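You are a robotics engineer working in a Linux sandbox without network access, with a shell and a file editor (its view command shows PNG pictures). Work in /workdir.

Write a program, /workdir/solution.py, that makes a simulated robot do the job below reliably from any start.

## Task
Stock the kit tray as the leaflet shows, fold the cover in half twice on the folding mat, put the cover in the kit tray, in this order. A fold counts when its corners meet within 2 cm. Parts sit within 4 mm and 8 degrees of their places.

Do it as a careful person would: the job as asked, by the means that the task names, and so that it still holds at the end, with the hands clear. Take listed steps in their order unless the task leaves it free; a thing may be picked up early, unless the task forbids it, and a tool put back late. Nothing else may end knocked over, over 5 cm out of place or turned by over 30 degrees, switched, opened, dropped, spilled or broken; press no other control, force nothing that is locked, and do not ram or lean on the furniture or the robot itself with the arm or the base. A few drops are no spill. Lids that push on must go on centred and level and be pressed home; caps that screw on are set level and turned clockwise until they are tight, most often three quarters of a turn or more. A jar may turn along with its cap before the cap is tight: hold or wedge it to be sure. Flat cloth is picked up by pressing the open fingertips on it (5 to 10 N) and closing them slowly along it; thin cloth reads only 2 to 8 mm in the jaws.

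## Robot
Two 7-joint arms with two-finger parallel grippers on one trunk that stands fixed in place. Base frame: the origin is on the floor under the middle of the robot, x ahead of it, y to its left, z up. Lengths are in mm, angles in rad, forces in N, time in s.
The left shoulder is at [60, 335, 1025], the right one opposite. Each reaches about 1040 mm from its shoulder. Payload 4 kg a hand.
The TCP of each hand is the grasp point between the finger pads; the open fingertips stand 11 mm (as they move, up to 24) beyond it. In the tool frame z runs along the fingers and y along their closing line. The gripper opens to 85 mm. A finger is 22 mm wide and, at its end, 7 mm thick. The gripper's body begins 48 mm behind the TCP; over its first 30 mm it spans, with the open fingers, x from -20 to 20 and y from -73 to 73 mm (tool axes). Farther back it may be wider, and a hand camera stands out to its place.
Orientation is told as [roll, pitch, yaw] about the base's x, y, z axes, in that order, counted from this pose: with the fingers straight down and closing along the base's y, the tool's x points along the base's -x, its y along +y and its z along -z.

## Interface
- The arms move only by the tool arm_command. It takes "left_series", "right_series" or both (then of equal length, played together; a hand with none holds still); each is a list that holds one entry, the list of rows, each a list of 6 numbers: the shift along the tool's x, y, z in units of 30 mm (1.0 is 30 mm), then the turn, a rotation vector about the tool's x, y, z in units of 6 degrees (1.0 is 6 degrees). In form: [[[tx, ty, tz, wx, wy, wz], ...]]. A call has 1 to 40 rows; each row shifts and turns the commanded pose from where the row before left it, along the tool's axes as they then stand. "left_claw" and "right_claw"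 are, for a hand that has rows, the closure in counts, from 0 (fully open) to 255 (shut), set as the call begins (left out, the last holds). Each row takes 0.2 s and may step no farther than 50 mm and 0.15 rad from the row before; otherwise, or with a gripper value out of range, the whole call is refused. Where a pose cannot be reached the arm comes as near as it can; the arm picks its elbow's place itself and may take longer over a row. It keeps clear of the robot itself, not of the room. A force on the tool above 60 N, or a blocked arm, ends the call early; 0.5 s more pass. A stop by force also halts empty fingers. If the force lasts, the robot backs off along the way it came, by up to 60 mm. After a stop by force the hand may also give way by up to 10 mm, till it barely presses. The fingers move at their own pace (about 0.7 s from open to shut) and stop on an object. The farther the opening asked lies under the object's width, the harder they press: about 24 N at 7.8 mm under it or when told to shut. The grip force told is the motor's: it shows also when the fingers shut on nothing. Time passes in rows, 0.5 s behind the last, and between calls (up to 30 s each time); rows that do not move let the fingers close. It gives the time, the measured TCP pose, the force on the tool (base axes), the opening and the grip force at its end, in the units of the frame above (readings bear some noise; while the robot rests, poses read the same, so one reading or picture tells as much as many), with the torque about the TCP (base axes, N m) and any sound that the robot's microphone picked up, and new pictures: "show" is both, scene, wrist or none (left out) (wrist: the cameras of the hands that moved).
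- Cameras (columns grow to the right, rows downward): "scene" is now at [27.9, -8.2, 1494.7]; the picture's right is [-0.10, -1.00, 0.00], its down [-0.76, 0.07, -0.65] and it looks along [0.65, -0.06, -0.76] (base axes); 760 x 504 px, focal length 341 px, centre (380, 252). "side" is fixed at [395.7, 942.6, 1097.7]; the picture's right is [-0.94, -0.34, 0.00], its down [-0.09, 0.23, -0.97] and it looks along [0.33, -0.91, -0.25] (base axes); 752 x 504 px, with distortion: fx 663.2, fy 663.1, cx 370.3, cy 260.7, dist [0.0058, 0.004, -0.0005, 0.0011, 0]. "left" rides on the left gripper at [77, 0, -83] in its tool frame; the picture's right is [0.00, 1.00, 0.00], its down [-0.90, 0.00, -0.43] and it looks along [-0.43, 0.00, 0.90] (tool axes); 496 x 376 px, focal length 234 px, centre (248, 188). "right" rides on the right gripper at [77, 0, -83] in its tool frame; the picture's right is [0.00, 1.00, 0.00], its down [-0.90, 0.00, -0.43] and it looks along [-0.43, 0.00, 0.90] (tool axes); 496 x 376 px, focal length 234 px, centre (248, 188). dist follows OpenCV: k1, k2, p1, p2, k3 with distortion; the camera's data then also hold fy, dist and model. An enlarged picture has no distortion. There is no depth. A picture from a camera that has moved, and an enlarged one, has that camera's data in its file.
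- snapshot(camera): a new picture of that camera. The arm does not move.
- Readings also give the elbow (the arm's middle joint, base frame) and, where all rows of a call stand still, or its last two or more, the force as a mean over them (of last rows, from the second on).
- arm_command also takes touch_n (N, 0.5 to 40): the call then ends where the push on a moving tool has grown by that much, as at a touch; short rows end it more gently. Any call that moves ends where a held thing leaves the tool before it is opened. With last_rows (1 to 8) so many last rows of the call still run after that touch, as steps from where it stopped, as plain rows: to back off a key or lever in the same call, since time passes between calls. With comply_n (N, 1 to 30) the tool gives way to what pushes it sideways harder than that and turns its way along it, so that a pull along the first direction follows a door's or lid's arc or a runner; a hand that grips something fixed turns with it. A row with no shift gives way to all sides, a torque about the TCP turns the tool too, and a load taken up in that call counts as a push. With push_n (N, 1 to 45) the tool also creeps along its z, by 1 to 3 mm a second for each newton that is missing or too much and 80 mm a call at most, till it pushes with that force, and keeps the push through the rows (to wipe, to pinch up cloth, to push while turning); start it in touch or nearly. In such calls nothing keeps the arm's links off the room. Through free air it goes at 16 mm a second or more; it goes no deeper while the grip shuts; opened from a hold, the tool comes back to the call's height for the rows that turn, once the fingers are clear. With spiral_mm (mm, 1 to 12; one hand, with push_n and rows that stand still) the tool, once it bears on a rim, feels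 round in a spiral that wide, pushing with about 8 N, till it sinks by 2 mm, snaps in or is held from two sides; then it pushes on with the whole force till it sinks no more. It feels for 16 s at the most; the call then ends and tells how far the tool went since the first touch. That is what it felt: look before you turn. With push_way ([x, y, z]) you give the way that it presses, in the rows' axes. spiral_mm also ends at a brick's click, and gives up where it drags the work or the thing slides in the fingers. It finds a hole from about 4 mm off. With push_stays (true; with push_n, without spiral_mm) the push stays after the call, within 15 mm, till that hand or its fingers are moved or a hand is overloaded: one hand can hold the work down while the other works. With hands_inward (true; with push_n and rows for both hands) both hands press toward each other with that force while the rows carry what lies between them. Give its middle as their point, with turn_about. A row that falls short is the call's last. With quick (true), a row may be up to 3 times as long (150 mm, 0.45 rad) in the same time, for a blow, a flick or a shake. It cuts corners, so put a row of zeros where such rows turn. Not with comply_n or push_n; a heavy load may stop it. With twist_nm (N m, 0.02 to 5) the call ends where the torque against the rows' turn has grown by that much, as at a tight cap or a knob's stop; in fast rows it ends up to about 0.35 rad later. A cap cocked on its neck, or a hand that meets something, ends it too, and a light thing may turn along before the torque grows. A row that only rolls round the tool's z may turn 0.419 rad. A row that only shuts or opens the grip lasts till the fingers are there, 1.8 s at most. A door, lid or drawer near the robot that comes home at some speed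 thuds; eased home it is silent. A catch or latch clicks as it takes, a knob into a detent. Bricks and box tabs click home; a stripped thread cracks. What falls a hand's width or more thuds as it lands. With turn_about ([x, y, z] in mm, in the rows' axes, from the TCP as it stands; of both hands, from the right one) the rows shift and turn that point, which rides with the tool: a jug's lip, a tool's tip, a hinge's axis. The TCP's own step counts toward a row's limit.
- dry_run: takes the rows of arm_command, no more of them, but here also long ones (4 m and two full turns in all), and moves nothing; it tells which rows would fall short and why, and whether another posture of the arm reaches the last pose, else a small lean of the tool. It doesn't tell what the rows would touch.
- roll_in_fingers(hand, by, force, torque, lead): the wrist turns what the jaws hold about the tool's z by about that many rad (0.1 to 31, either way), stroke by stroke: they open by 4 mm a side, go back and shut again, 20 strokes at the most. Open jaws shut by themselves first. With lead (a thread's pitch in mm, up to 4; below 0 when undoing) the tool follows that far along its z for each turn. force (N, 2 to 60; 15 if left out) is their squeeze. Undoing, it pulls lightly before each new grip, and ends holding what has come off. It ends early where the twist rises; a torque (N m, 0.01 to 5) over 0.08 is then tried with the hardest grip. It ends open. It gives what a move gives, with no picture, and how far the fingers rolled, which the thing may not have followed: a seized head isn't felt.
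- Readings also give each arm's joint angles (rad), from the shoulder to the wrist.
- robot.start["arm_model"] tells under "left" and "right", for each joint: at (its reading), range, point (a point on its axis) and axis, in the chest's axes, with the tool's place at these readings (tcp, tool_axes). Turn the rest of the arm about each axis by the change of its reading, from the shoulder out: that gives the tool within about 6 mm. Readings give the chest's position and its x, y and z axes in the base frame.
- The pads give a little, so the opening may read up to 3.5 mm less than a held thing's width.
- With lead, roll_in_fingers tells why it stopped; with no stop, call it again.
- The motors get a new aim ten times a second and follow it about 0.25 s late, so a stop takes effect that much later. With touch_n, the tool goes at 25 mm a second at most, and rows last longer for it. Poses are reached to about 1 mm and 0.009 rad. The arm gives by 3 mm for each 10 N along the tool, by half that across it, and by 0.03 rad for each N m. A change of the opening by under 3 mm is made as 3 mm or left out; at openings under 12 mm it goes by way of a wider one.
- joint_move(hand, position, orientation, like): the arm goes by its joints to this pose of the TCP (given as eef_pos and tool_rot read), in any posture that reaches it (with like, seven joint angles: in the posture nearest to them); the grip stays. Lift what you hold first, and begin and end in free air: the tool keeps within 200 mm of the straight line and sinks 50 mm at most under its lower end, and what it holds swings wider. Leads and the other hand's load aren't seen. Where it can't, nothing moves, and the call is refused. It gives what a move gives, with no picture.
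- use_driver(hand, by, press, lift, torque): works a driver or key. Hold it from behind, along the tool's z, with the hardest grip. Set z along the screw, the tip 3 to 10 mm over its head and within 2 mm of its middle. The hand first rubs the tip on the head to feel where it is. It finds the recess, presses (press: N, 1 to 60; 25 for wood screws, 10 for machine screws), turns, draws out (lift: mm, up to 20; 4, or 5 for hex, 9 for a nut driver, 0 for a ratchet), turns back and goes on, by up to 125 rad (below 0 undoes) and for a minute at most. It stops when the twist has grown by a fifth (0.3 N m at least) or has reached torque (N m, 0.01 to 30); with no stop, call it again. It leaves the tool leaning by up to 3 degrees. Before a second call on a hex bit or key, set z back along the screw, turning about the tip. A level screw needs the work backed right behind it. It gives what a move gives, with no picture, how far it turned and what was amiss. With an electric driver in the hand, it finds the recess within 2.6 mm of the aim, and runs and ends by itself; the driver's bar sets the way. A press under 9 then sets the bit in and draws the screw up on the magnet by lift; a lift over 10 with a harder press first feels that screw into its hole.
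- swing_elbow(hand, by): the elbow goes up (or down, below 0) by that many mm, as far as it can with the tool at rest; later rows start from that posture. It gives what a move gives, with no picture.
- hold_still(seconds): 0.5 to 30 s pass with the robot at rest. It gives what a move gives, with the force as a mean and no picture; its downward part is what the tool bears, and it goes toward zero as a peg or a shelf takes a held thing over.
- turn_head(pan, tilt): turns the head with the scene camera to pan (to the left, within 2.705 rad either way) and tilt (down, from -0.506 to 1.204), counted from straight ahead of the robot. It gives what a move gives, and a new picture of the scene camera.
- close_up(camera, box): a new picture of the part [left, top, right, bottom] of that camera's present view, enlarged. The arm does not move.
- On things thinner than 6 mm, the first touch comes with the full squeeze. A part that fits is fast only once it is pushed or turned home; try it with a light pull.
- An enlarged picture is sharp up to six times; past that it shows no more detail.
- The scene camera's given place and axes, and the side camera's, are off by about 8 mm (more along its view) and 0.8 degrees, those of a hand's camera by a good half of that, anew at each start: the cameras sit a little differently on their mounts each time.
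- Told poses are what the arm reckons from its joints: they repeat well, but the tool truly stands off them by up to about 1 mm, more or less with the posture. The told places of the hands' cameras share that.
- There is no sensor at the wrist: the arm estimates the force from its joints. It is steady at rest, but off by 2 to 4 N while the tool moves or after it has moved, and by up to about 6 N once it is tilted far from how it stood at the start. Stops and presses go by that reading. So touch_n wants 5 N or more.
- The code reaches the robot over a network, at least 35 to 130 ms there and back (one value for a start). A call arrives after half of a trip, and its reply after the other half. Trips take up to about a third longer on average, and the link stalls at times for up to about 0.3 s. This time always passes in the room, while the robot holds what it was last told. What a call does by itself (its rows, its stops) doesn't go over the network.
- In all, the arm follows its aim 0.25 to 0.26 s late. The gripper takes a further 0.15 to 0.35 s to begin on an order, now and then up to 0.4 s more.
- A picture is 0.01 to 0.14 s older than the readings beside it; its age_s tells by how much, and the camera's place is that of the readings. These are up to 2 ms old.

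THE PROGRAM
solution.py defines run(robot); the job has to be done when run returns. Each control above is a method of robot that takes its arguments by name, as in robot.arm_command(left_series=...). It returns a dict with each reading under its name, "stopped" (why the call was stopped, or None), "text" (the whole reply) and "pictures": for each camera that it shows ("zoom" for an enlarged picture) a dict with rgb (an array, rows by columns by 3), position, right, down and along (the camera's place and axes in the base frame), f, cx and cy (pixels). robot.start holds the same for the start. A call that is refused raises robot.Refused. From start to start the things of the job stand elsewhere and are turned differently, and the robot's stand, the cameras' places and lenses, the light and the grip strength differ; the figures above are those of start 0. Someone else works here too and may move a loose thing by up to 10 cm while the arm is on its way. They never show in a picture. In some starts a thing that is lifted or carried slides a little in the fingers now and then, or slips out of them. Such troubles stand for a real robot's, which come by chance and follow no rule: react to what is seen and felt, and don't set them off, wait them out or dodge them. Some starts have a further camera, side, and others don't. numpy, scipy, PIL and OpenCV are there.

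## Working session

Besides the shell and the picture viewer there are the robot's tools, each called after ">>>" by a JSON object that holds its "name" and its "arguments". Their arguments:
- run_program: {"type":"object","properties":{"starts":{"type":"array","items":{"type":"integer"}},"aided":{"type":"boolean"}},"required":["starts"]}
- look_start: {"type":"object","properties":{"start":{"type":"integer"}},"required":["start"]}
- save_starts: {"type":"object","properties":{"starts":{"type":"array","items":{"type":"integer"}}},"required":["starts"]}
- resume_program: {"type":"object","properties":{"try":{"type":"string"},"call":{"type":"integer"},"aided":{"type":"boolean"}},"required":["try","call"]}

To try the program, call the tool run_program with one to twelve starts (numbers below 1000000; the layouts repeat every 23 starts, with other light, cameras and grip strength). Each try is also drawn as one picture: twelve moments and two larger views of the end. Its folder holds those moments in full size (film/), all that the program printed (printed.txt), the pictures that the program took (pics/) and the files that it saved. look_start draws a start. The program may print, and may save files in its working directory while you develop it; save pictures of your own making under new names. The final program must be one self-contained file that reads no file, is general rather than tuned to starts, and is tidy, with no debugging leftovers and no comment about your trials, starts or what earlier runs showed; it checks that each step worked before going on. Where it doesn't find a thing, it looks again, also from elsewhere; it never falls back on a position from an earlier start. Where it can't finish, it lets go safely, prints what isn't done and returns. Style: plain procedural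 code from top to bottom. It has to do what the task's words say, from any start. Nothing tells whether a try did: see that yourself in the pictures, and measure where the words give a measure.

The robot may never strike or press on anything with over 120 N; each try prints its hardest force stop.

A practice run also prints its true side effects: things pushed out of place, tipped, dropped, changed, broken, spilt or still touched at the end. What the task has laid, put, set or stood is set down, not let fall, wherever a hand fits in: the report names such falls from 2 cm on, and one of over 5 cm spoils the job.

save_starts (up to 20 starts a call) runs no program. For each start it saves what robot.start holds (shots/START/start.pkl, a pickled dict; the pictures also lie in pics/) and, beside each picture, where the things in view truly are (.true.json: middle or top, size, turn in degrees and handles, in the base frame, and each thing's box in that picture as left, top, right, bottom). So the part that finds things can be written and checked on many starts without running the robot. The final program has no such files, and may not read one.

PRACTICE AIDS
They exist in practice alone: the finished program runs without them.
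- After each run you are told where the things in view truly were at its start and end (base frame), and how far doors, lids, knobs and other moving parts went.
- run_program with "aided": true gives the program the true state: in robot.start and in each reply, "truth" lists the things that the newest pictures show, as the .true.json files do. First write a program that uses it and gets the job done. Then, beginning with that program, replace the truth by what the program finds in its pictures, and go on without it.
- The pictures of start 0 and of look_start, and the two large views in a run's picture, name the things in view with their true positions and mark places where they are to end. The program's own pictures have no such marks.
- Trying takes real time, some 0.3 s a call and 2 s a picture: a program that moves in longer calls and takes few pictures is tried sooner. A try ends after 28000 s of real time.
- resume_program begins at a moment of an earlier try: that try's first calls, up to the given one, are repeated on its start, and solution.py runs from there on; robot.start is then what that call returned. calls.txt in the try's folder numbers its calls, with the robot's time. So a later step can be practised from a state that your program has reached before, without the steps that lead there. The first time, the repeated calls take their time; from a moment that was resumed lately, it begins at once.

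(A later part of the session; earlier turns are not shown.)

>>> {"name": "run_program", "arguments": {"starts": [159,160,161,162,163,164,165,166,167,168,169,170], "aided": true}}

```text
start 159: the program ran to its end; ended at 571 s after 323 calls; force stops 0; side effects: none; picture: runs/055_start159/film.png
truly, at the start (base frame, mm): thread spool middle [607.0, -534.0, 773.0], turned -93.0 degrees; webbing coil middle [640.0, -23.0, 752.0], turned 90.0 degrees; piping reel middle [565.0, -142.0, 752.0], turned -94.0 degrees; webbing coil middle [557.0, -305.0, 752.0], turned 178.0 degrees; piping reel middle [534.0, -221.0, 752.0], turned -144.0 degrees; tack box middle [603.0, -450.0, 762.0], turned 177.0 degrees; cover middle [674.0, 373.0, 763.0], its own corners [[758.0, 374.0, 743.0], [680.0, 270.0, 743.0], [698.0, 325.0, 791.0], [619.0, 486.0, 743.0]], 22% lying open; folding mat top [718.0, 292.0, 742.0], turned -90.0 degrees; kit tray top [818.0, -248.0, 744.0], turned -90.0 degrees; kit tray middle [778.0, -248.0, 765.0], turned -90.0 degrees
truly, at the end (base frame, mm): thread spool middle [662.0, -139.0, 777.0], turned -121.0 degrees; webbing coil middle [661.0, -212.0, 781.0], turned 93.0 degrees; piping reel middle [661.0, -283.0, 756.0], turned -100.0 degrees; webbing coil middle [661.0, -211.0, 756.0], turned 172.0 degrees; piping reel middle [661.0, -284.0, 781.0], turned -140.0 degrees; tack box middle [660.0, -356.0, 766.0], turned 90.0 degrees; cover middle [805.0, -243.0, 749.0], its own corners [[714.0, -147.0, 746.0], [727.0, -147.0, 750.0], [720.0, -155.0, 745.0], [714.0, -146.0, 757.0]], 25% lying open; folding mat top [718.0, 292.0, 742.0], turned -90.0 degrees; kit tray top [818.0, -248.0, 744.0], turned -90.0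 degrees; kit tray middle [778.0, -248.0, 765.0], turned -90.0 degrees

start 160: the program ran to its end; ended at 590 s after 324 calls; force stops 0; side effects: none; picture: runs/055_start160/film.png
truly, at the start (base frame, mm): thread spool middle [567.0, -275.0, 773.0], turned 21.0 degrees; webbing coil middle [551.0, -33.0, 752.0], turned 70.0 degrees; piping reel middle [665.0, -86.0, 752.0], turned -61.0 degrees; webbing coil middle [634.0, -544.0, 752.0], turned 144.0 degrees; piping reel middle [546.0, -157.0, 752.0], turned -21.0 degrees; tack box middle [566.0, -438.0, 762.0], turned 15.0 degrees; cover middle [696.0, 297.0, 763.0], its own corners [[796.0, 290.0, 743.0], [695.0, 198.0, 743.0], [711.0, 261.0, 785.0], [674.0, 392.0, 743.0]], 27% lying open; folding mat top [718.0, 242.0, 742.0], turned -90.0 degrees; kit tray top [818.0, -298.0, 744.0], turned -90.0 degrees; kit tray middle [778.0, -298.0, 765.0], turned -90.0 degrees
truly, at the end (base frame, mm): thread spool middle [660.0, -190.0, 777.0], turned 24.0 degrees; webbing coil middle [660.0, -261.0, 756.0], turned 65.0 degrees; piping reel middle [660.0, -334.0, 781.0], turned -59.0 degrees; webbing coil middle [661.0, -261.0, 781.0], turned 147.0 degrees; piping reel middle [660.0, -333.0, 756.0], turned -27.0 degrees; tack box middle [659.0, -405.0, 766.0], turned 90.0 degrees; cover middle [810.0, -297.0, 749.0], its own corners [[710.0, -209.0, 752.0], [710.0, -226.0, 745.0], [714.0, -214.0, 748.0], [704.0, -225.0, 745.0]], 24% lying open; folding mat top [718.0, 242.0, 742.0], turned -90.0 degrees; kit tray top [818.0, -298.0, 744.0], turned -90.0 degrees; kit tray middle [778.0, -298.0, 765.0], turned -90.0 degrees

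start 161: the program ran to its end; ended at 647 s after 360 calls; force stops 0; side effects: none; picture: runs/055_start161/film.png
truly, at the start (base frame, mm): thread spool middle [547.0, -353.0, 773.0], turned 141.0 degrees; webbing coil middle [675.0, -124.0, 752.0], turned -157.0 degrees; piping reel middle [575.0, -138.0, 752.0], turned -118.0 degrees; webbing coil middle [545.0, -474.0, 752.0], turned -28.0 degrees; piping reel middle [551.0, -230.0, 752.0], turned 92.0 degrees; tack box middle [592.0, -597.0, 762.0], turned 103.0 degrees; cover middle [692.0, 199.0, 764.0], its own corners [[776.0, 234.0, 743.0], [728.0, 108.0, 743.0], [747.0, 175.0, 790.0], [626.0, 341.0, 748.0]], 23% lying open; kit tray top [818.0, -348.0, 744.0], turned -90.0 degrees; kit tray middle [778.0, -348.0, 765.0], turned -90.0 degrees
truly, at the end (base frame, mm): thread spool middle [661.0, -240.0, 777.0], turned 144.0 degrees; webbing coil middle [660.0, -312.0, 781.0], turned -154.0 degrees; piping reel middle [660.0, -384.0, 756.0], turned -124.0 degrees; webbing coil middle [661.0, -312.0, 756.0], turned -33.0 degrees; piping reel middle [660.0, -384.0, 781.0], turned 95.0 degrees; tack box middle [660.0, -455.0, 766.0], turned 90.0 degrees; cover middle [809.0, -349.0, 749.0], its own corners [[715.0, -254.0, 745.0], [729.0, -256.0, 749.0], [728.0, -254.0, 745.0], [716.0, -257.0, 752.0]], 25% lying open; folding mat top [718.0, 192.0, 742.0], turned -90.0 degrees; kit tray top [818.0, -348.0, 744.0], turned -90.0 degrees; kit tray middle [778.0, -348.0, 765.0], turned -90.0 degrees

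start 162: the program ran to its end; ended at 495 s after 285 calls; force stops 0; side effects: none; picture: runs/055_start162/film.png
truly, at the start (base frame, mm): thread spool middle [567.0, -433.0, 773.0], turned 112.0 degrees; webbing coil middle [657.0, -196.0, 752.0], turned 8.0 degrees; piping reel middle [560.0, -214.0, 752.0], turned -111.0 degrees; webbing coil middle [526.0, -599.0, 752.0], turned 162.0 degrees; piping reel middle [558.0, -349.0, 752.0], turned 47.0 degrees; tack box middle [632.0, -630.0, 762.0], turned 128.0 degrees; cover middle [684.0, 142.0, 766.0], its own corners [[754.0, 195.0, 743.0], [732.0, 60.0, 743.0], [674.0, 114.0, 801.0], [604.0, 206.0, 743.0]], 20% lying open; kit tray top [818.0, -398.0, 744.0], turned -90.0 degrees; kit tray middle [778.0, -398.0, 765.0], turned -90.0 degrees
truly, at the end (base frame, mm): thread spool middle [659.0, -289.0, 777.0], turned 116.0 degrees; webbing coil middle [661.0, -363.0, 756.0], turned 2.0 degrees; piping reel middle [661.0, -433.0, 756.0], turned -116.0 degrees; webbing coil middle [659.0, -362.0, 781.0], turned 165.0 degrees; piping reel middle [661.0, -433.0, 781.0], turned 50.0 degrees; tack box middle [660.0, -506.0, 766.0], turned 90.0 degrees; cover middle [804.0, -379.0, 749.0], its own corners [[704.0, -300.0, 757.0], [703.0, -305.0, 757.0], [703.0, -306.0, 746.0], [715.0, -306.0, 759.0]], 25% lying open; folding mat top [718.0, 142.0, 742.0], turned -90.0 degrees; kit tray top [818.0, -398.0, 744.0], turned -90.0 degrees; kit tray middle [778.0, -398.0, 765.0], turned -90.0 degrees

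start 163: the program ran to its end; ended at 1459 s after 709 calls; force stops 1, the hardest at 60 N; side effects: none; picture: runs/055_start163/film.png
truly, at the start (base frame, mm): thread spool middle [536.0, -335.0, 773.0], turned -91.0 degrees; webbing coil middle [626.0, -126.0, 752.0], turned -74.0 degrees; piping reel middle [550.0, -145.0, 752.0], turned -75.0 degrees; webbing coil middle [544.0, -426.0, 752.0], turned 173.0 degrees; piping reel middle [554.0, -262.0, 752.0], turned -90.0 degrees; tack box middle [650.0, -558.0, 762.0], turned -150.0 degrees; cover middle [687.0, 155.0, 764.0], its own corners [[780.0, 174.0, 743.0], [723.0, 51.0, 743.0], [677.0, 105.0, 811.0], [646.0, 234.0, 743.0]], 25% lying open; folding mat top [718.0, 192.0, 742.0], turned -90.0 degrees; kit tray top [818.0, -348.0, 744.0], turned -90.0 degrees; kit tray middle [778.0, -348.0, 765.0], turned -90.0 degrees
truly, at the end (base frame, mm): thread spool middle [659.0, -240.0, 777.0], turned -89.0 degrees; webbing coil middle [661.0, -312.0, 781.0], turned -71.0 degrees; piping reel middle [659.0, -383.0, 756.0], turned -80.0 degrees; webbing coil middle [660.0, -311.0, 756.0], turned 168.0 degrees; piping reel middle [660.0, -383.0, 781.0], turned -87.0 degrees; tack box middle [658.0, -456.0, 766.0], turned -90.0 degrees; cover middle [808.0, -341.0, 750.0], its own corners [[714.0, -251.0, 750.0], [715.0, -264.0, 754.0], [718.0, -269.0, 753.0], [722.0, -249.0, 745.0]], 24% lying open; folding mat top [718.0, 192.0, 742.0], turned -90.0 degrees; kit tray top [818.0, -348.0, 744.0], turned -90.0 degrees; kit tray middle [778.0, -348.0, 765.0], turned -90.0 degrees

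start 164: the program ran to its end; ended at 327 s after 255 calls; force stops 0; side effects: none; picture: runs/055_start164/film.png
truly, at the start (base frame, mm): thread spool middle [541.0, -358.0, 773.0], turned -116.0 degrees; webbing coil middle [523.0, -107.0, 752.0], turned -27.0 degrees; piping reel middle [715.0, -144.0, 752.0], turned 146.0 degrees; webbing coil middle [568.0, -454.0, 752.0], turned -96.0 degrees; piping reel middle [541.0, -241.0, 752.0], turned -134.0 degrees; tack box middle [635.0, -614.0, 762.0], turned 100.0 degrees; cover middle [712.0, 245.0, 764.0], its own corners [[803.0, 256.0, 743.0], [725.0, 140.0, 743.0], [714.0, 213.0, 799.0], [670.0, 354.0, 743.0]], 24% lying open; folding mat top [718.0, 192.0, 742.0], turned -90.0 degrees; kit tray top [818.0, -348.0, 744.0], turned -90.0 degrees; kit tray middle [778.0, -348.0, 765.0], turned -90.0 degrees
truly, at the end (base frame, mm): thread spool middle [635.0, -244.0, 777.0], turned -125.0 degrees; webbing coil middle [621.0, -316.0, 781.0], turned -36.0 degrees; piping reel middle [799.0, -138.0, 752.0], turned 143.0 degrees; webbing coil middle [621.0, -316.0, 756.0], turned -113.0 degrees; piping reel middle [606.0, -387.0, 756.0], turned -152.0 degrees; tack box middle [635.0, -614.0, 762.0], turned 100.0 degrees; cover middle [712.0, 245.0, 764.0], its own corners [[803.0, 256.0, 743.0], [725.0, 140.0, 743.0], [714.0, 213.0, 799.0], [670.0, 354.0, 743.0]], 24% lying open; kit tray top [768.0, -383.0, 744.0], turned -101.0 degrees; kit tray middle [728.0, -375.0, 765.0], turned -101.0 degrees
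Not done: stocking the kit tray, folding the cover and putting it in the tray; the reel could not be put into the tray.

start 165: the program ran to its end; ended at 630 s after 359 calls; force stops 0; side effects: none; picture: runs/055_start165/film.png
truly, at the start (base frame, mm): thread spool middle [567.0, -376.0, 773.0], turned -73.0 degrees; webbing coil middle [543.0, -77.0, 753.0], turned -52.0 degrees; piping reel middle [667.0, -143.0, 752.0], turned -61.0 degrees; webbing coil middle [544.0, -477.0, 752.0], turned 25.0 degrees; piping reel middle [557.0, -186.0, 752.0], turned -105.0 degrees; tack box middle [597.0, -603.0, 762.0], turned -168.0 degrees; cover middle [674.0, 211.0, 766.0], its own corners [[754.0, 263.0, 743.0], [749.0, 127.0, 743.0], [750.0, 202.0, 787.0], [582.0, 270.0, 743.0]], 24% lying open; kit tray top [818.0, -348.0, 744.0], turned -90.0 degrees
truly, at the end (base frame, mm): thread spool middle [661.0, -241.0, 777.0], turned -70.0 degrees; webbing coil middle [661.0, -311.0, 781.0], turned -48.0 degrees; piping reel middle [661.0, -383.0, 781.0], turned -59.0 degrees; webbing coil middle [661.0, -311.0, 756.0], turned 19.0 degrees; piping reel middle [660.0, -383.0, 756.0], turned -110.0 degrees; tack box middle [660.0, -455.0, 766.0], turned -90.0 degrees; cover middle [817.0, -338.0, 749.0], its own corners [[724.0, -245.0, 749.0], [723.0, -258.0, 745.0], [729.0, -247.0, 745.0], [725.0, -247.0, 745.0]], 24% lying open; folding mat top [718.0, 192.0, 742.0], turned -90.0 degrees; kit tray top [818.0, -348.0, 744.0], turned -90.0 degrees; kit tray middle [778.0, -348.0, 765.0], turned -90.0 degrees

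start 166: the program ran to its end; ended at 764 s after 403 calls; force stops 0; side effects: none; picture: runs/055_start166/film.png
truly, at the start (base frame, mm): thread spool middle [564.0, -357.0, 773.0], turned -162.0 degrees; webbing coil middle [645.0, -83.0, 753.0], turned 154.0 degrees; piping reel middle [569.0, -175.0, 752.0], turned -106.0 degrees; webbing coil middle [586.0, -555.0, 752.0], turned 106.0 degrees; piping reel middle [550.0, -273.0, 752.0], turned -70.0 degrees; tack box middle [535.0, -439.0, 762.0], turned 150.0 degrees; cover middle [679.0, 269.0, 765.0], its own corners [[768.0, 279.0, 743.0], [693.0, 167.0, 743.0], [706.0, 221.0, 779.0], [645.0, 421.0, 743.0]], 24% lying open; folding mat top [718.0, 192.0, 742.0], turned -90.0 degrees; kit tray top [818.0, -348.0, 744.0], turned -90.0 degrees; kit tray middle [778.0, -348.0, 765.0], turned -90.0 degrees
truly, at the end (base frame, mm): thread spool middle [660.0, -240.0, 777.0], turned -159.0 degrees; webbing coil middle [661.0, -311.0, 781.0], turned 156.0 degrees; piping reel middle [661.0, -384.0, 756.0], turned -110.0 degrees; webbing coil middle [661.0, -312.0, 756.0], turned 101.0 degrees; piping reel middle [661.0, -383.0, 781.0], turned -66.0 degrees; tack box middle [660.0, -455.0, 766.0], turned 89.0 degrees; cover middle [803.0, -343.0, 748.0], its own corners [[715.0, -253.0, 745.0], [710.0, -256.0, 762.0], [707.0, -253.0, 747.0], [717.0, -253.0, 747.0]], 26% lying open; folding mat top [718.0, 192.0, 742.0], turned -90.0 degrees; kit tray top [818.0, -348.0, 744.0], turned -90.0 degrees; kit tray middle [778.0, -348.0, 765.0], turned -90.0 degrees

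start 167: the program ran to its end; ended at 748 s after 416 calls; force stops 0; side effects: none; picture: runs/055_start167/film.png
truly, at the start (base frame, mm): thread spool middle [571.0, -280.0, 773.0], turned 165.0 degrees; webbing coil middle [546.0, -72.0, 754.0], turned 170.0 degrees; piping reel middle [564.0, -202.0, 752.0], turned 96.0 degrees; webbing coil middle [565.0, -393.0, 752.0], turned -99.0 degrees; piping reel middle [719.0, -145.0, 752.0], turned 79.0 degrees; tack box middle [615.0, -622.0, 762.0], turned 85.0 degrees; cover middle [666.0, 175.0, 764.0], its own corners [[763.0, 180.0, 743.0], [676.0, 77.0, 743.0], [688.0, 103.0, 776.0], [675.0, 334.0, 743.0]], 24% lying open; kit tray top [818.0, -348.0, 744.0], turned -90.0 degrees; kit tray middle [778.0, -348.0, 765.0], turned -90.0 degrees
truly, at the end (base frame, mm): thread spool middle [661.0, -240.0, 777.0], turned 168.0 degrees; webbing coil middle [661.0, -311.0, 781.0], turned 174.0 degrees; piping reel middle [659.0, -384.0, 756.0], turned 90.0 degrees; webbing coil middle [660.0, -312.0, 756.0], turned -105.0 degrees; piping reel middle [661.0, -384.0, 781.0], turned 84.0 degrees; tack box middle [660.0, -456.0, 766.0], turned 90.0 degrees; cover middle [810.0, -341.0, 749.0], its own corners [[730.0, -237.0, 756.0], [729.0, -251.0, 745.0], [737.0, -234.0, 746.0], [729.0, -236.0, 746.0]], 25% lying open; folding mat top [718.0, 192.0, 742.0], turned -90.0 degrees; kit tray top [818.0, -348.0, 744.0], turned -90.0 degrees; kit tray middle [778.0, -348.0, 765.0], turned -90.0 degrees

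start 168: the program ran to its end; ended at 570 s after 322 calls; force stops 0; side effects: none; picture: runs/055_start168/film.png
truly, at the start (base frame, mm): thread spool middle [624.0, -535.0, 773.0], turned 140.0 degrees; webbing coil middle [547.0, -82.0, 752.0], turned 168.0 degrees; piping reel middle [730.0, -52.0, 752.0], turned 36.0 degrees; webbing coil middle [549.0, -569.0, 752.0], turned 12.0 degrees; piping reel middle [559.0, -190.0, 752.0], turned 18.0 degrees; tack box middle [526.0, -433.0, 762.0], turned -82.0 degrees; cover middle [698.0, 254.0, 765.0], its own corners [[785.0, 289.0, 743.0], [751.0, 159.0, 743.0], [726.0, 219.0, 788.0], [634.0, 323.0, 743.0]], 21% lying open; kit tray top [818.0, -298.0, 744.0], turned -90.0 degrees; kit tray middle [778.0, -298.0, 765.0], turned -90.0 degrees
truly, at the end (base frame, mm): thread spool middle [659.0, -190.0, 777.0], turned 144.0 degrees; webbing coil middle [660.0, -261.0, 756.0], turned 163.0 degrees; piping reel middle [659.0, -333.0, 781.0], turned 39.0 degrees; webbing coil middle [661.0, -261.0, 781.0], turned 0.0 degrees; piping reel middle [660.0, -333.0, 756.0], turned 11.0 degrees; tack box middle [663.0, -406.0, 766.0], turned -90.0 degrees; cover middle [801.0, -292.0, 748.0], its own corners [[712.0, -204.0, 745.0], [716.0, -195.0, 750.0], [708.0, -200.0, 753.0], [711.0, -203.0, 748.0]], 25% lying open; folding mat top [718.0, 242.0, 742.0], turned -90.0 degrees; kit tray top [818.0, -298.0, 744.0], turned -90.0 degrees; kit tray middle [778.0, -298.0, 765.0], turned -90.0 degrees

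start 169: the program ran to its end; ended at 544 s after 309 calls; force stops 0; side effects: none; picture: runs/055_start169/film.png
truly, at the start (base frame, mm): thread spool middle [565.0, -279.0, 773.0], turned 65.0 degrees; webbing coil middle [562.0, -105.0, 752.0], turned -144.0 degrees; piping reel middle [553.0, -194.0, 752.0], turned -44.0 degrees; webbing coil middle [578.0, -536.0, 752.0], turned -160.0 degrees; piping reel middle [670.0, -79.0, 752.0], turned 112.0 degrees; tack box middle [560.0, -443.0, 762.0], turned 119.0 degrees; cover middle [686.0, 298.0, 765.0], its own corners [[780.0, 302.0, 743.0], [683.0, 206.0, 743.0], [707.0, 258.0, 782.0], [669.0, 453.0, 743.0]], 24% lying open; folding mat top [718.0, 242.0, 742.0], turned -90.0 degrees; kit tray top [818.0, -298.0, 744.0], turned -90.0 degrees; kit tray middle [778.0, -298.0, 765.0], turned -90.0 degrees
truly, at the end (base frame, mm): thread spool middle [660.0, -190.0, 777.0], turned 69.0 degrees; webbing coil middle [661.0, -262.0, 756.0], turned -150.0 degrees; piping reel middle [660.0, -334.0, 756.0], turned -49.0 degrees; webbing coil middle [660.0, -262.0, 781.0], turned -157.0 degrees; piping reel middle [661.0, -334.0, 781.0], turned 117.0 degrees; tack box middle [662.0, -407.0, 766.0], turned 90.0 degrees; cover middle [818.0, -291.0, 749.0], its own corners [[743.0, -188.0, 753.0], [750.0, -188.0, 752.0], [753.0, -188.0, 748.0], [762.0, -197.0, 753.0]], 24% lying open; folding mat top [718.0, 242.0, 742.0], turned -90.0 degrees; kit tray top [818.0, -298.0, 744.0], turned -90.0 degrees; kit tray middle [778.0, -298.0, 765.0], turned -90.0 degrees

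start 170: the program ran to its end; ended at 547 s after 304 calls; force stops 0; side effects: none; picture: runs/055_start170/film.png
truly, at the start (base frame, mm): thread spool middle [617.0, -517.0, 773.0], turned -146.0 degrees; webbing coil middle [641.0, -26.0, 752.0], turned 90.0 degrees; piping reel middle [550.0, -13.0, 752.0], turned -76.0 degrees; webbing coil middle [538.0, -298.0, 752.0], turned 94.0 degrees; piping reel middle [573.0, -184.0, 752.0], turned -177.0 degrees; tack box middle [629.0, -442.0, 762.0], turned -70.0 degrees; cover middle [704.0, 271.0, 765.0], its own corners [[793.0, 312.0, 743.0], [772.0, 178.0, 743.0], [733.0, 254.0, 792.0], [623.0, 354.0, 743.0]], 23% lying open; kit tray top [818.0, -248.0, 744.0], turned -90.0 degrees; kit tray middle [778.0, -248.0, 765.0], turned -90.0 degrees
truly, at the end (base frame, mm): thread spool middle [660.0, -141.0, 777.0], turned -157.0 degrees; webbing coil middle [660.0, -212.0, 781.0], turned 92.0 degrees; piping reel middle [660.0, -284.0, 781.0], turned -74.0 degrees; webbing coil middle [661.0, -212.0, 756.0], turned 88.0 degrees; piping reel middle [659.0, -284.0, 756.0], turned -168.0 degrees; tack box middle [661.0, -357.0, 766.0], turned -90.0 degrees; cover middle [807.0, -252.0, 750.0], its own corners [[712.0, -171.0, 745.0], [705.0, -176.0, 758.0], [703.0, -186.0, 759.0], [711.0, -174.0, 745.0]], 24% lying open; folding mat top [718.0, 292.0, 742.0], turned -90.0 degrees; kit tray top [818.0, -248.0, 744.0], turned -90.0 degrees; kit tray middle [778.0, -248.0, 765.0], turned -90.0 degrees
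```

```bash
cd /workdir; for d in runs/055_*; do echo "== $d"; grep -E "^C (delta|corners|halves|again|grip|accepted|not done)" $d/log.txt | cut -c1-130; done
```

```text
== runs/055_start159
C halves [4, 3]
C delta laid 0 roll 0.35 lead -0 cw w2.4 661,254 11,7,5 0,7,2 -2,-3,15 gap 19
C corners [  1.7  -11.37] [[1.0, -2.0]] way [1.6 7.2] est 9.2
C delta seen cw w36.5 661,254 11,7,5 0,7,2 -2,-3,15 gap 19
C delta top pinch 1.9 cw w36.5 661,254 12,6,8 2,2,4 1,-22,17 gap 31
C corners [16.34  0.55] [[-1.0, -3.0]] way [-15.   -5.6] est 17.4
C delta seen cw w36.5 661,254 11,7,6 -1,6,2 12,10,20 gap 25
C delta top pinch 2.4 cw w36.5 661,254 11,7,7 0,6,2 21,1,17 gap 27
C corners [-6.81 -8.04] [[-1.0, -2.0]] way [8.  4.4] est 8.8
C delta seen cw w36.5 661,254 11,7,5 -1,7,1 -9,2,9 gap 21
C delta pinched cw w3.5 660,251 11,8,6 -1,7,1 -16,-13,11 gap 35
C delta end cw w85.1 719,-155 8,8,6 -5,8,2 -16,-20,17 gap 38
C corners [ 14.51 -22.88] [[21.0, -2.0]] way [ 8.8 19.2] est 22.3
C delta seen cw w85.1 719,-155 8,8,6 -5,8,2 -16,-20,17 gap 38
C delta top pinch 1.6 cw w1.6 720,-155 7,7,7 -5,7,1 -10,-35,18 gap 47
C corners [24.   -1.59] [[20.0, -2.0]] way [-2.  -2.8] est 4.1
C delta seen cw w85.1 720,-155 7,8,5 -6,8,1 -6,9,12 gap 16
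== runs/055_start160
C halves [4, 2]
C delta laid 0 roll 0.35 lead 13 acw w2.4 665,191 7,17,0 7,16,2 6,15,7 gap 18
C delta laid 1 roll 0.58 lead -7 acw w2.4 662,192 10,19,2 4,9,0 2,8,5 gap 22
C corners [  4.61 -17.52] [[12.0, -4.0]] way [ 9.2 11.2] est 15.0
C delta seen acw w36.5 662,192 10,19,2 4,9,0 2,8,5 gap 22
C delta top pinch 2.4 acw w36.5 662,192 10,19,1 8,5,0 3,-13,8 gap 33
C corners [  4.45 -14.9 ] [[12.0, -4.0]] way [9.2 9.2] est 13.3
C delta seen acw w36.5 662,192 10,19,1 4,9,0 7,11,8 gap 21
C delta top pinch 2.9 acw w36.5 662,192 10,19,2 5,6,0 4,-15,12 gap 36
C corners [17.3  -8.82] [[12.0, -4.0], [5.0, -13.0]] way [-7.02  2.4 ] est 13.1
C delta seen acw w36.5 662,192 10,19,2 4,9,0 12,18,13 gap 25
C delta pinched acw w3.1 662,183 8,17,2 1,6,0 9,21,10 gap 25
C delta end acw w85.2 710,-226 4,12,3 -6,1,0 0,17,7 gap 18
C corners [12.12 -7.8 ] [[6.0, -19.0]] way [ -4.47 -13.4 ] est 13.1
C delta seen acw w85.2 710,-226 4,12,3 -6,1,0 0,17,7 gap 18
== runs/055_start161
C halves [18, 3]
C again
C halves [2, 3]
C delta laid 0 roll 0.35 lead 0 cw w2.3 688,156 5,1,5 -9,2,1 -12,-10,8 gap 20
C corners [  2.31 -15.47] [[2.0, -2.0]] way [ 1.8 11.2] est 13.2
C delta seen cw w36.3 688,156 5,1,5 -9,2,1 -12,-9,8 gap 20
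C delta top pinch 3.2 cw w36.3 688,156 7,0,10 -8,-1,8 11,-15,20 gap 27
C corners [14.83  1.23] [[2.0, -3.0]] way [-10.6  -6. ] est 13.2
C delta seen cw w36.3 688,156 5,1,6 -9,2,2 4,12,10 gap 18
C delta pinched cw w6.4 688,154 4,1,5 -11,0,1 -8,-4,8 gap 16
C delta end cw w85.1 728,-254 1,-2,4 -13,0,0 -12,-3,7 gap 15
C corners [ 9.67 -6.75] [[7.0, -0.0]] way [-0.8  4.4] est 7.0
C delta seen cw w85.1 728,-254 1,-2,4 -13,0,0 -12,-3,7 gap 15
== runs/055_start162
C halves [4, 4]
C delta laid 0 roll 0.35 lead 0 cw w2.3 684,106 1,-1,11 8,3,7 9,-11,10 gap 17
C corners [ 11.36 -18.52] [[2.0, -4.0]] way [-7.2 12.8] est 17.4
C delta seen cw w36.3 684,106 1,-1,11 8,3,7 9,-11,10 gap 17
C delta top pinch 2.1 cw w36.3 684,106 3,-3,15 11,0,11 12,-26,8 gap 30
C corners [  5.35 -10.02] [[3.0, -3.0]] way [-0.8  4.8] est 7.4
C delta seen cw w36.3 684,106 -1,0,8 5,5,6 2,-3,10 gap 11
C delta pinched cw w5.5 683,104 0,0,8 5,4,6 2,-8,11 gap 14
C delta end cw w84.9 703,-306 0,0,8 2,5,8 0,-22,3 gap 28
C corners [  6.82 -30.85] [[15.0, -7.0]] way [10.2 22. ] est 25.4
C delta seen cw w84.9 703,-306 0,0,8 2,5,8 0,-22,3 gap 28
C delta top pinch 2.1 cw w2.1 703,-306 0,0,9 2,5,8 7,-37,4 gap 42
C corners [ 11.52 -29.14] [[16.0, -6.0]] way [ 6.  20.8] est 23.1
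C delta seen cw w84.9 703,-306 0,0,8 2,5,8 5,-20,5 gap 25
C delta top pinch 2.8 cw w2.8 703,-306 0,0,11 2,5,10 11,-36,13 gap 42
C corners [ 24.83 -10.26] [[15.0, -5.0]] way [-7.6  3.2] est 10.9
C delta seen cw w85.1 703,-306 0,1,11 1,6,11 12,0,13 gap 18
== runs/055_start163
C halves [4, 4]
C delta laid 0 roll 0.35 lead 0 acw w2.4 637,125 0,21,5 30,7,11 26,2,8 gap 34
C again
C halves [5, 3]
C delta laid 0 roll 0.35 lead 13 acw w2.4 678,139 7,19,4 8,6,13 4,13,17 gap 22
C delta laid 1 roll 0.58 lead 15 acw w2.4 683,144 7,18,4 3,-1,12 -2,5,16 gap 21
C delta laid 2 roll 0.85 lead -24 acw w2.4 690,153 8,18,4 1,-4,12 -14,-11,6 gap 36
C corners [  4.03 -37.59] [[25.0, -7.0], [16.0, -22.0]] way [18.6 28.8] est 37.4
C delta seen acw w36.4 690,154 8,17,5 1,-5,12 -14,-11,7 gap 36
C delta top pinch 2.0 acw w36.4 690,153 8,18,5 1,-6,11 -12,-29,8 gap 51
C corners [ 21.96 -16.49] [[26.0, -6.0], [15.0, -22.0]] way [0.53 8.  ] est 18.9
C delta seen acw w36.4 690,154 8,17,4 -1,-3,11 2,12,12 gap 23
C again
C halves [2, 3]
C again
C halves [2, 3]
C delta laid 0 roll 0.35 lead 0 acw w3.6 687,158 -8,-4,7 -2,-22,13 1,-13,10 gap 26
C corners [ 12.26 -20.04] [[3.0, -8.0]] way [-7.2 10.4] est 15.4
C delta seen acw w36.4 687,158 -8,-3,7 -2,-22,13 1,-13,10 gap 26
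C delta top pinch 2.0 acw w36.4 687,158 -7,-3,7 -2,-21,13 15,-17,9 gap 26
C corners [ 10.03 -13.75] [[2.0, -8.0]] way [-6.   3.6] est 9.8
C delta seen acw w36.4 687,158 -8,-3,7 -5,-19,12 2,-5,6 gap 23
C delta end acw w85.2 686,157 -7,-4,7 -3,-21,12 -1,-10,7 gap 24
C delta pinched acw w2.4 687,157 -8,-4,7 -3,-20,12 -9,-25,8 gap 28
C delta end acw w85.2 722,-249 -8,-2,6 -4,-18,12 -7,-28,5 gap 29
C corners [  5.69 -30.77] [[9.0, -3.0]] way [ 5.2 26. ] est 28.2
C delta seen acw w85.2 722,-249 -8,-2,6 -4,-18,12 -7,-28,5 gap 29
C delta top pinch 2.0 acw w2.0 722,-249 -8,-2,8 -4,-23,13 -4,-60,4 gap 60
C corners [  9.69 -15.55] [[8.0, -2.0]] way [ 0.4 11.2] est 13.3
C delta seen acw w85.2 722,-249 -8,-1,5 -6,-16,11 -5,-25,4 gap 26
C delta top pinch 3.2 acw w3.2 722,-249 -8,-2,6 -3,-19,12 -9,-39,4 gap 40
C corners [ 12.75 -10.69] [[8.0, -3.0]] way [-3.   5.2] est 8.8
C delta seen acw w84.8 722,-249 -8,-2,5 -7,-15,9 -4,-20,8 gap 22
== runs/055_start164
C not done the reel could not be put into the tray
== runs/055_start165
C halves [3, 2]
C delta laid 0 roll 0.35 lead 11 acw w2.4 676,140 11,17,0 6,13,0 6,15,4 gap 20
C corners [ 8.84 -6.73] [[1.0, -17.0]] way [ -5.58 -11.8 ] est 12.4
C delta seen acw w36.4 676,140 11,17,0 6,13,0 6,15,4 gap 20
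C delta pinched acw w4.3 675,138 10,13,-2 6,9,0 4,2,2 gap 17
C delta end acw w85.3 723,-258 6,10,0 3,7,0 2,2,2 gap 12
C corners [  6.78 -15.63] [[8.0, -7.0]] way [3.6 6.8] est 8.9
C delta seen acw w85.3 723,-258 6,10,0 3,7,0 2,2,2 gap 12
C delta top pinch 3.6 acw w3.6 723,-258 6,9,0 4,7,1 7,-10,4 gap 19
C corners [  7.02 -14.93] [[7.0, -7.0]] way [2.4 6.4] est 8.4
C delta seen acw w85.3 723,-258 6,10,0 3,8,0 3,3,4 gap 12
C delta top pinch 2.0 acw w2.0 723,-258 7,10,0 4,9,0 3,-25,10 gap 37
C corners [  7.18 -11.47] [[7.0, -3.0]] way [2. 6.] est 8.0
C delta seen acw w84.8 723,-258 6,10,-1 2,11,-1 1,5,3 gap 12
C delta top pinch 2.0 acw w2.0 723,-258 6,10,0 5,9,2 -4,-20,10 gap 33
C corners [ 6.77 -4.61] [[7.0, -2.0]] way [2.4 0.4] est 2.4
C delta seen acw w85.3 723,-258 6,11,0 2,11,0 1,13,4 gap 14
== runs/055_start166
C halves [3, 6]
C delta laid 0 roll 0.35 lead 13 acw w12.1 690,151 -3,14,2 -11,-3,-1 -7,3,7 gap 19
C delta laid 1 roll 0.59 lead 21 acw w11.5 697,158 -7,11,4 -21,-12,-2 -18,-7,4 gap 28
C delta laid 2 roll 0.97 lead -29 acw w4.0 708,168 -14,4,4 -39,-37,-2 -37,-30,3 gap 54
C again
C halves [3, 3]
C delta laid 0 roll 0.35 lead 0 cw w2.5 686,158 7,1,1 -3,4,1 -2,-7,16 gap 19
C corners [  3.18 -14.21] [[1.0, -3.0]] way [0.  9.6] est 11.8
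C delta seen cw w36.3 686,158 7,1,1 -3,4,1 -1,-6,16 gap 18
C delta top pinch 1.9 cw w36.3 686,158 8,1,1 -1,2,1 12,-20,22 gap 33
C corners [ 5.3  -8.92] [[0.0, -3.0]] way [-3.   4.4] est 8.1
C delta seen cw w36.3 686,158 7,1,1 -3,4,1 0,-1,17 gap 18
C delta pinched cw w4.0 686,157 7,2,1 -4,4,2 -2,-13,17 gap 24
C delta end cw w85.2 715,-253 2,-1,2 -8,1,2 -6,-19,16 gap 26
C corners [  8.33 -22.16] [[6.0, -3.0]] way [-0.4 17. ] est 19.2
C delta seen cw w85.2 715,-253 2,-1,2 -8,1,2 -6,-19,16 gap 26
C delta top pinch 2.5 cw w2.5 715,-253 3,-1,2 -7,-1,1 14,-32,25 gap 44
C corners [11.03 -6.28] [[5.0, -3.0]] way [-4.   0.8] est 6.6
C delta seen cw w85.2 715,-253 2,0,2 -8,0,2 -5,-3,17 gap 18
== runs/055_start167
C halves [4, 3]
C delta laid 0 roll 0.35 lead 11 acw w2.7 676,140 6,17,-1 6,16,1 4,15,8 gap 18
C corners [ 9.07 -6.66] [[9.0, -1.0], [2.0, -17.0]] way [-1.09  3.6 ] est 17.8
C delta seen acw w36.5 676,140 6,17,-1 6,16,1 4,15,8 gap 18
C again
C halves [3, 3]
C delta laid 0 roll 0.35 lead -0 acw w2.3 686,142 11,16,0 4,16,0 -1,16,7 gap 19
C corners [ 3.28 -4.88] [[3.0, -3.0]] way [ 2.  -0.4] est 1.6
C delta seen acw w36.5 686,142 11,16,0 4,16,0 -1,16,7 gap 19
C delta end acw w85.1 686,141 11,16,0 4,17,0 -4,5,8 gap 20
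C delta pinched acw w3.0 686,141 11,16,0 4,16,0 -5,0,8 gap 24
C delta end acw w85.1 729,-250 9,16,1 2,17,0 -7,3,6 gap 21
C corners [  2.24 -20.11] [[9.0, -4.0]] way [ 8.8 14. ] est 17.4
C delta seen acw w85.1 729,-250 9,16,1 2,17,0 -7,3,6 gap 21
C delta top pinch 3.0 acw w3.0 729,-251 9,16,0 3,11,3 -4,-9,7 gap 29
C corners [11.29 -9.71] [[8.0, -7.0]] way [-0.8  0.8] est 4.0
C delta seen acw w85.1 729,-251 8,17,1 0,15,1 1,14,11 gap 19
== runs/055_start168
C halves [4, 3]
C delta laid 0 roll 0.35 lead 0 cw w2.8 673,209 1,0,6 0,2,11 -2,-10,5 gap 14
C corners [  2.64 -14.92] [[3.0, -5.0]] way [2.8 8.2] est 10.2
C delta seen cw w35.6 673,209 1,1,6 0,2,11 -2,-10,5 gap 14
C delta top pinch 1.6 cw w35.6 673,209 1,0,7 1,1,13 8,-18,8 gap 21
C corners [ 9.83 -2.67] [[2.0, -5.0]] way [-5.4 -4.8] est 7.9
C delta seen cw w35.6 673,208 1,2,5 0,4,12 14,0,6 gap 16
C delta end cw w85.2 673,207 1,1,4 -1,4,10 1,-10,5 gap 15
C delta pinched cw w2.5 673,207 1,1,7 -2,1,10 0,-22,6 gap 23
C delta end cw w84.9 711,-205 0,1,7 -2,0,13 -3,-29,3 gap 31
C corners [  6.49 -31.29] [[9.0, -6.0]] way [ 4.4 23.6] est 25.7
C delta seen cw w84.9 711,-205 0,1,7 -2,0,13 -3,-29,3 gap 31
C delta top pinch 4.0 cw w4.0 711,-205 1,1,8 -1,1,14 4,-35,5 gap 37
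C corners [  6.59 -27.1 ] [[9.0, -6.0]] way [ 4.4 19.4] est 21.5
C delta seen cw w85.2 711,-204 0,0,7 -2,1,13 -3,-30,3 gap 33
C delta top pinch 1.9 cw w1.9 712,-204 -1,1,7 -2,0,13 -3,-35,3 gap 36
C corners [18.22  4.43] [[9.0, -2.0]] way [-7.6 -8. ] est 11.3
C delta seen cw w84.9 712,-204 -1,1,3 -4,4,8 4,9,5 gap 11
== runs/055_start169
C halves [4, 3]
C delta laid 0 roll 0.35 lead -0 cw w2.3 673,205 -1,2,3 -7,2,4 -6,-11,2 gap 14
C corners [  0.7  -18.74] [[2.0, -6.0]] way [ 3.6 11.2] est 13.3
C delta seen cw w36.4 673,205 -1,2,3 -7,2,4 -6,-10,2 gap 13
C delta top pinch 2.1 cw w36.4 673,205 1,1,6 -6,-2,7 1,-19,4 gap 20
C corners [ 3.22 -0.78] [[4.0, -2.0]] way [ 3.  -3.2] est 1.6
C delta seen cw w36.4 673,205 0,3,3 -6,2,3 -4,7,4 gap 9
C delta pinched cw w2.9 673,204 0,0,3 -7,-2,4 -6,-13,2 gap 14
C delta end cw w84.8 753,-188 -3,0,3 -10,0,4 -13,-12,0 gap 18
C corners [  4.5 -18.9] [[7.0, -9.0]] way [4.  8.4] est 10.6
C delta seen cw w84.8 753,-188 -3,0,3 -10,0,4 -13,-12,0 gap 18
C delta top pinch 2.9 cw w2.9 753,-189 -2,0,7 -8,-1,8 8,-18,6 gap 23
C corners [ 6.99 -7.43] [[9.0, -6.0]] way [ 3.6 -0.8] est 2.0
C delta seen cw w85.3 753,-188 -3,0,4 -10,0,5 9,-9,5 gap 21
== runs/055_start170
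C halves [3, 3]
C delta laid 0 roll 0.35 lead -0 cw w3.5 646,251 1,-2,2 -9,-9,9 -9,-23,11 gap 27
C corners [  0.4 -20.9] [[10.0, -1.0], [3.0, -12.0]] way [ 8.24 18.  ] est 22.2
C delta seen cw w35.7 646,251 1,-2,2 -8,-8,12 -9,-21,9 gap 25
C delta top pinch 2.3 cw w35.7 646,251 1,-2,2 -8,-13,14 0,-37,17 gap 41
C corners [  6.76 -12.52] [[10.0, -1.0]] way [5.2 9.6] est 12.0
C delta seen cw w35.7 646,251 1,-2,2 -9,-9,11 -4,-13,12 gap 18
C delta top pinch 3.2 cw w35.7 646,251 1,-2,2 -9,-9,12 0,-24,14 gap 28
C corners [14.4   3.53] [[10.0, -0.0], [1.0, -10.0]] way [-6.67 -6.  ] est 18.4
C delta seen cw w35.7 646,251 1,-1,2 -9,-7,9 2,6,11 gap 17
C delta top pinch 2.9 cw w35.7 646,251 1,-2,2 -9,-7,11 2,-11,13 gap 17
C corners [6.92 1.2 ] [[1.0, -6.0]] way [-3.6 -9.2] est 9.1
C delta seen cw w35.7 646,251 0,0,2 -10,-4,8 -4,1,8 gap 13
C delta pinched cw w6.7 645,247 0,-1,2 -11,-8,6 -4,-1,9 gap 15
C delta end cw w85.3 712,-171 -1,-3,0 -9,-15,14 -7,-5,13 gap 22
C corners [ 8.58 -3.79] [[12.0, -2.0]] way [5.2 0. ] est 3.8
C delta seen cw w85.3 712,-171 -1,-3,0 -9,-15,14 -7,-5,13 gap 22
```

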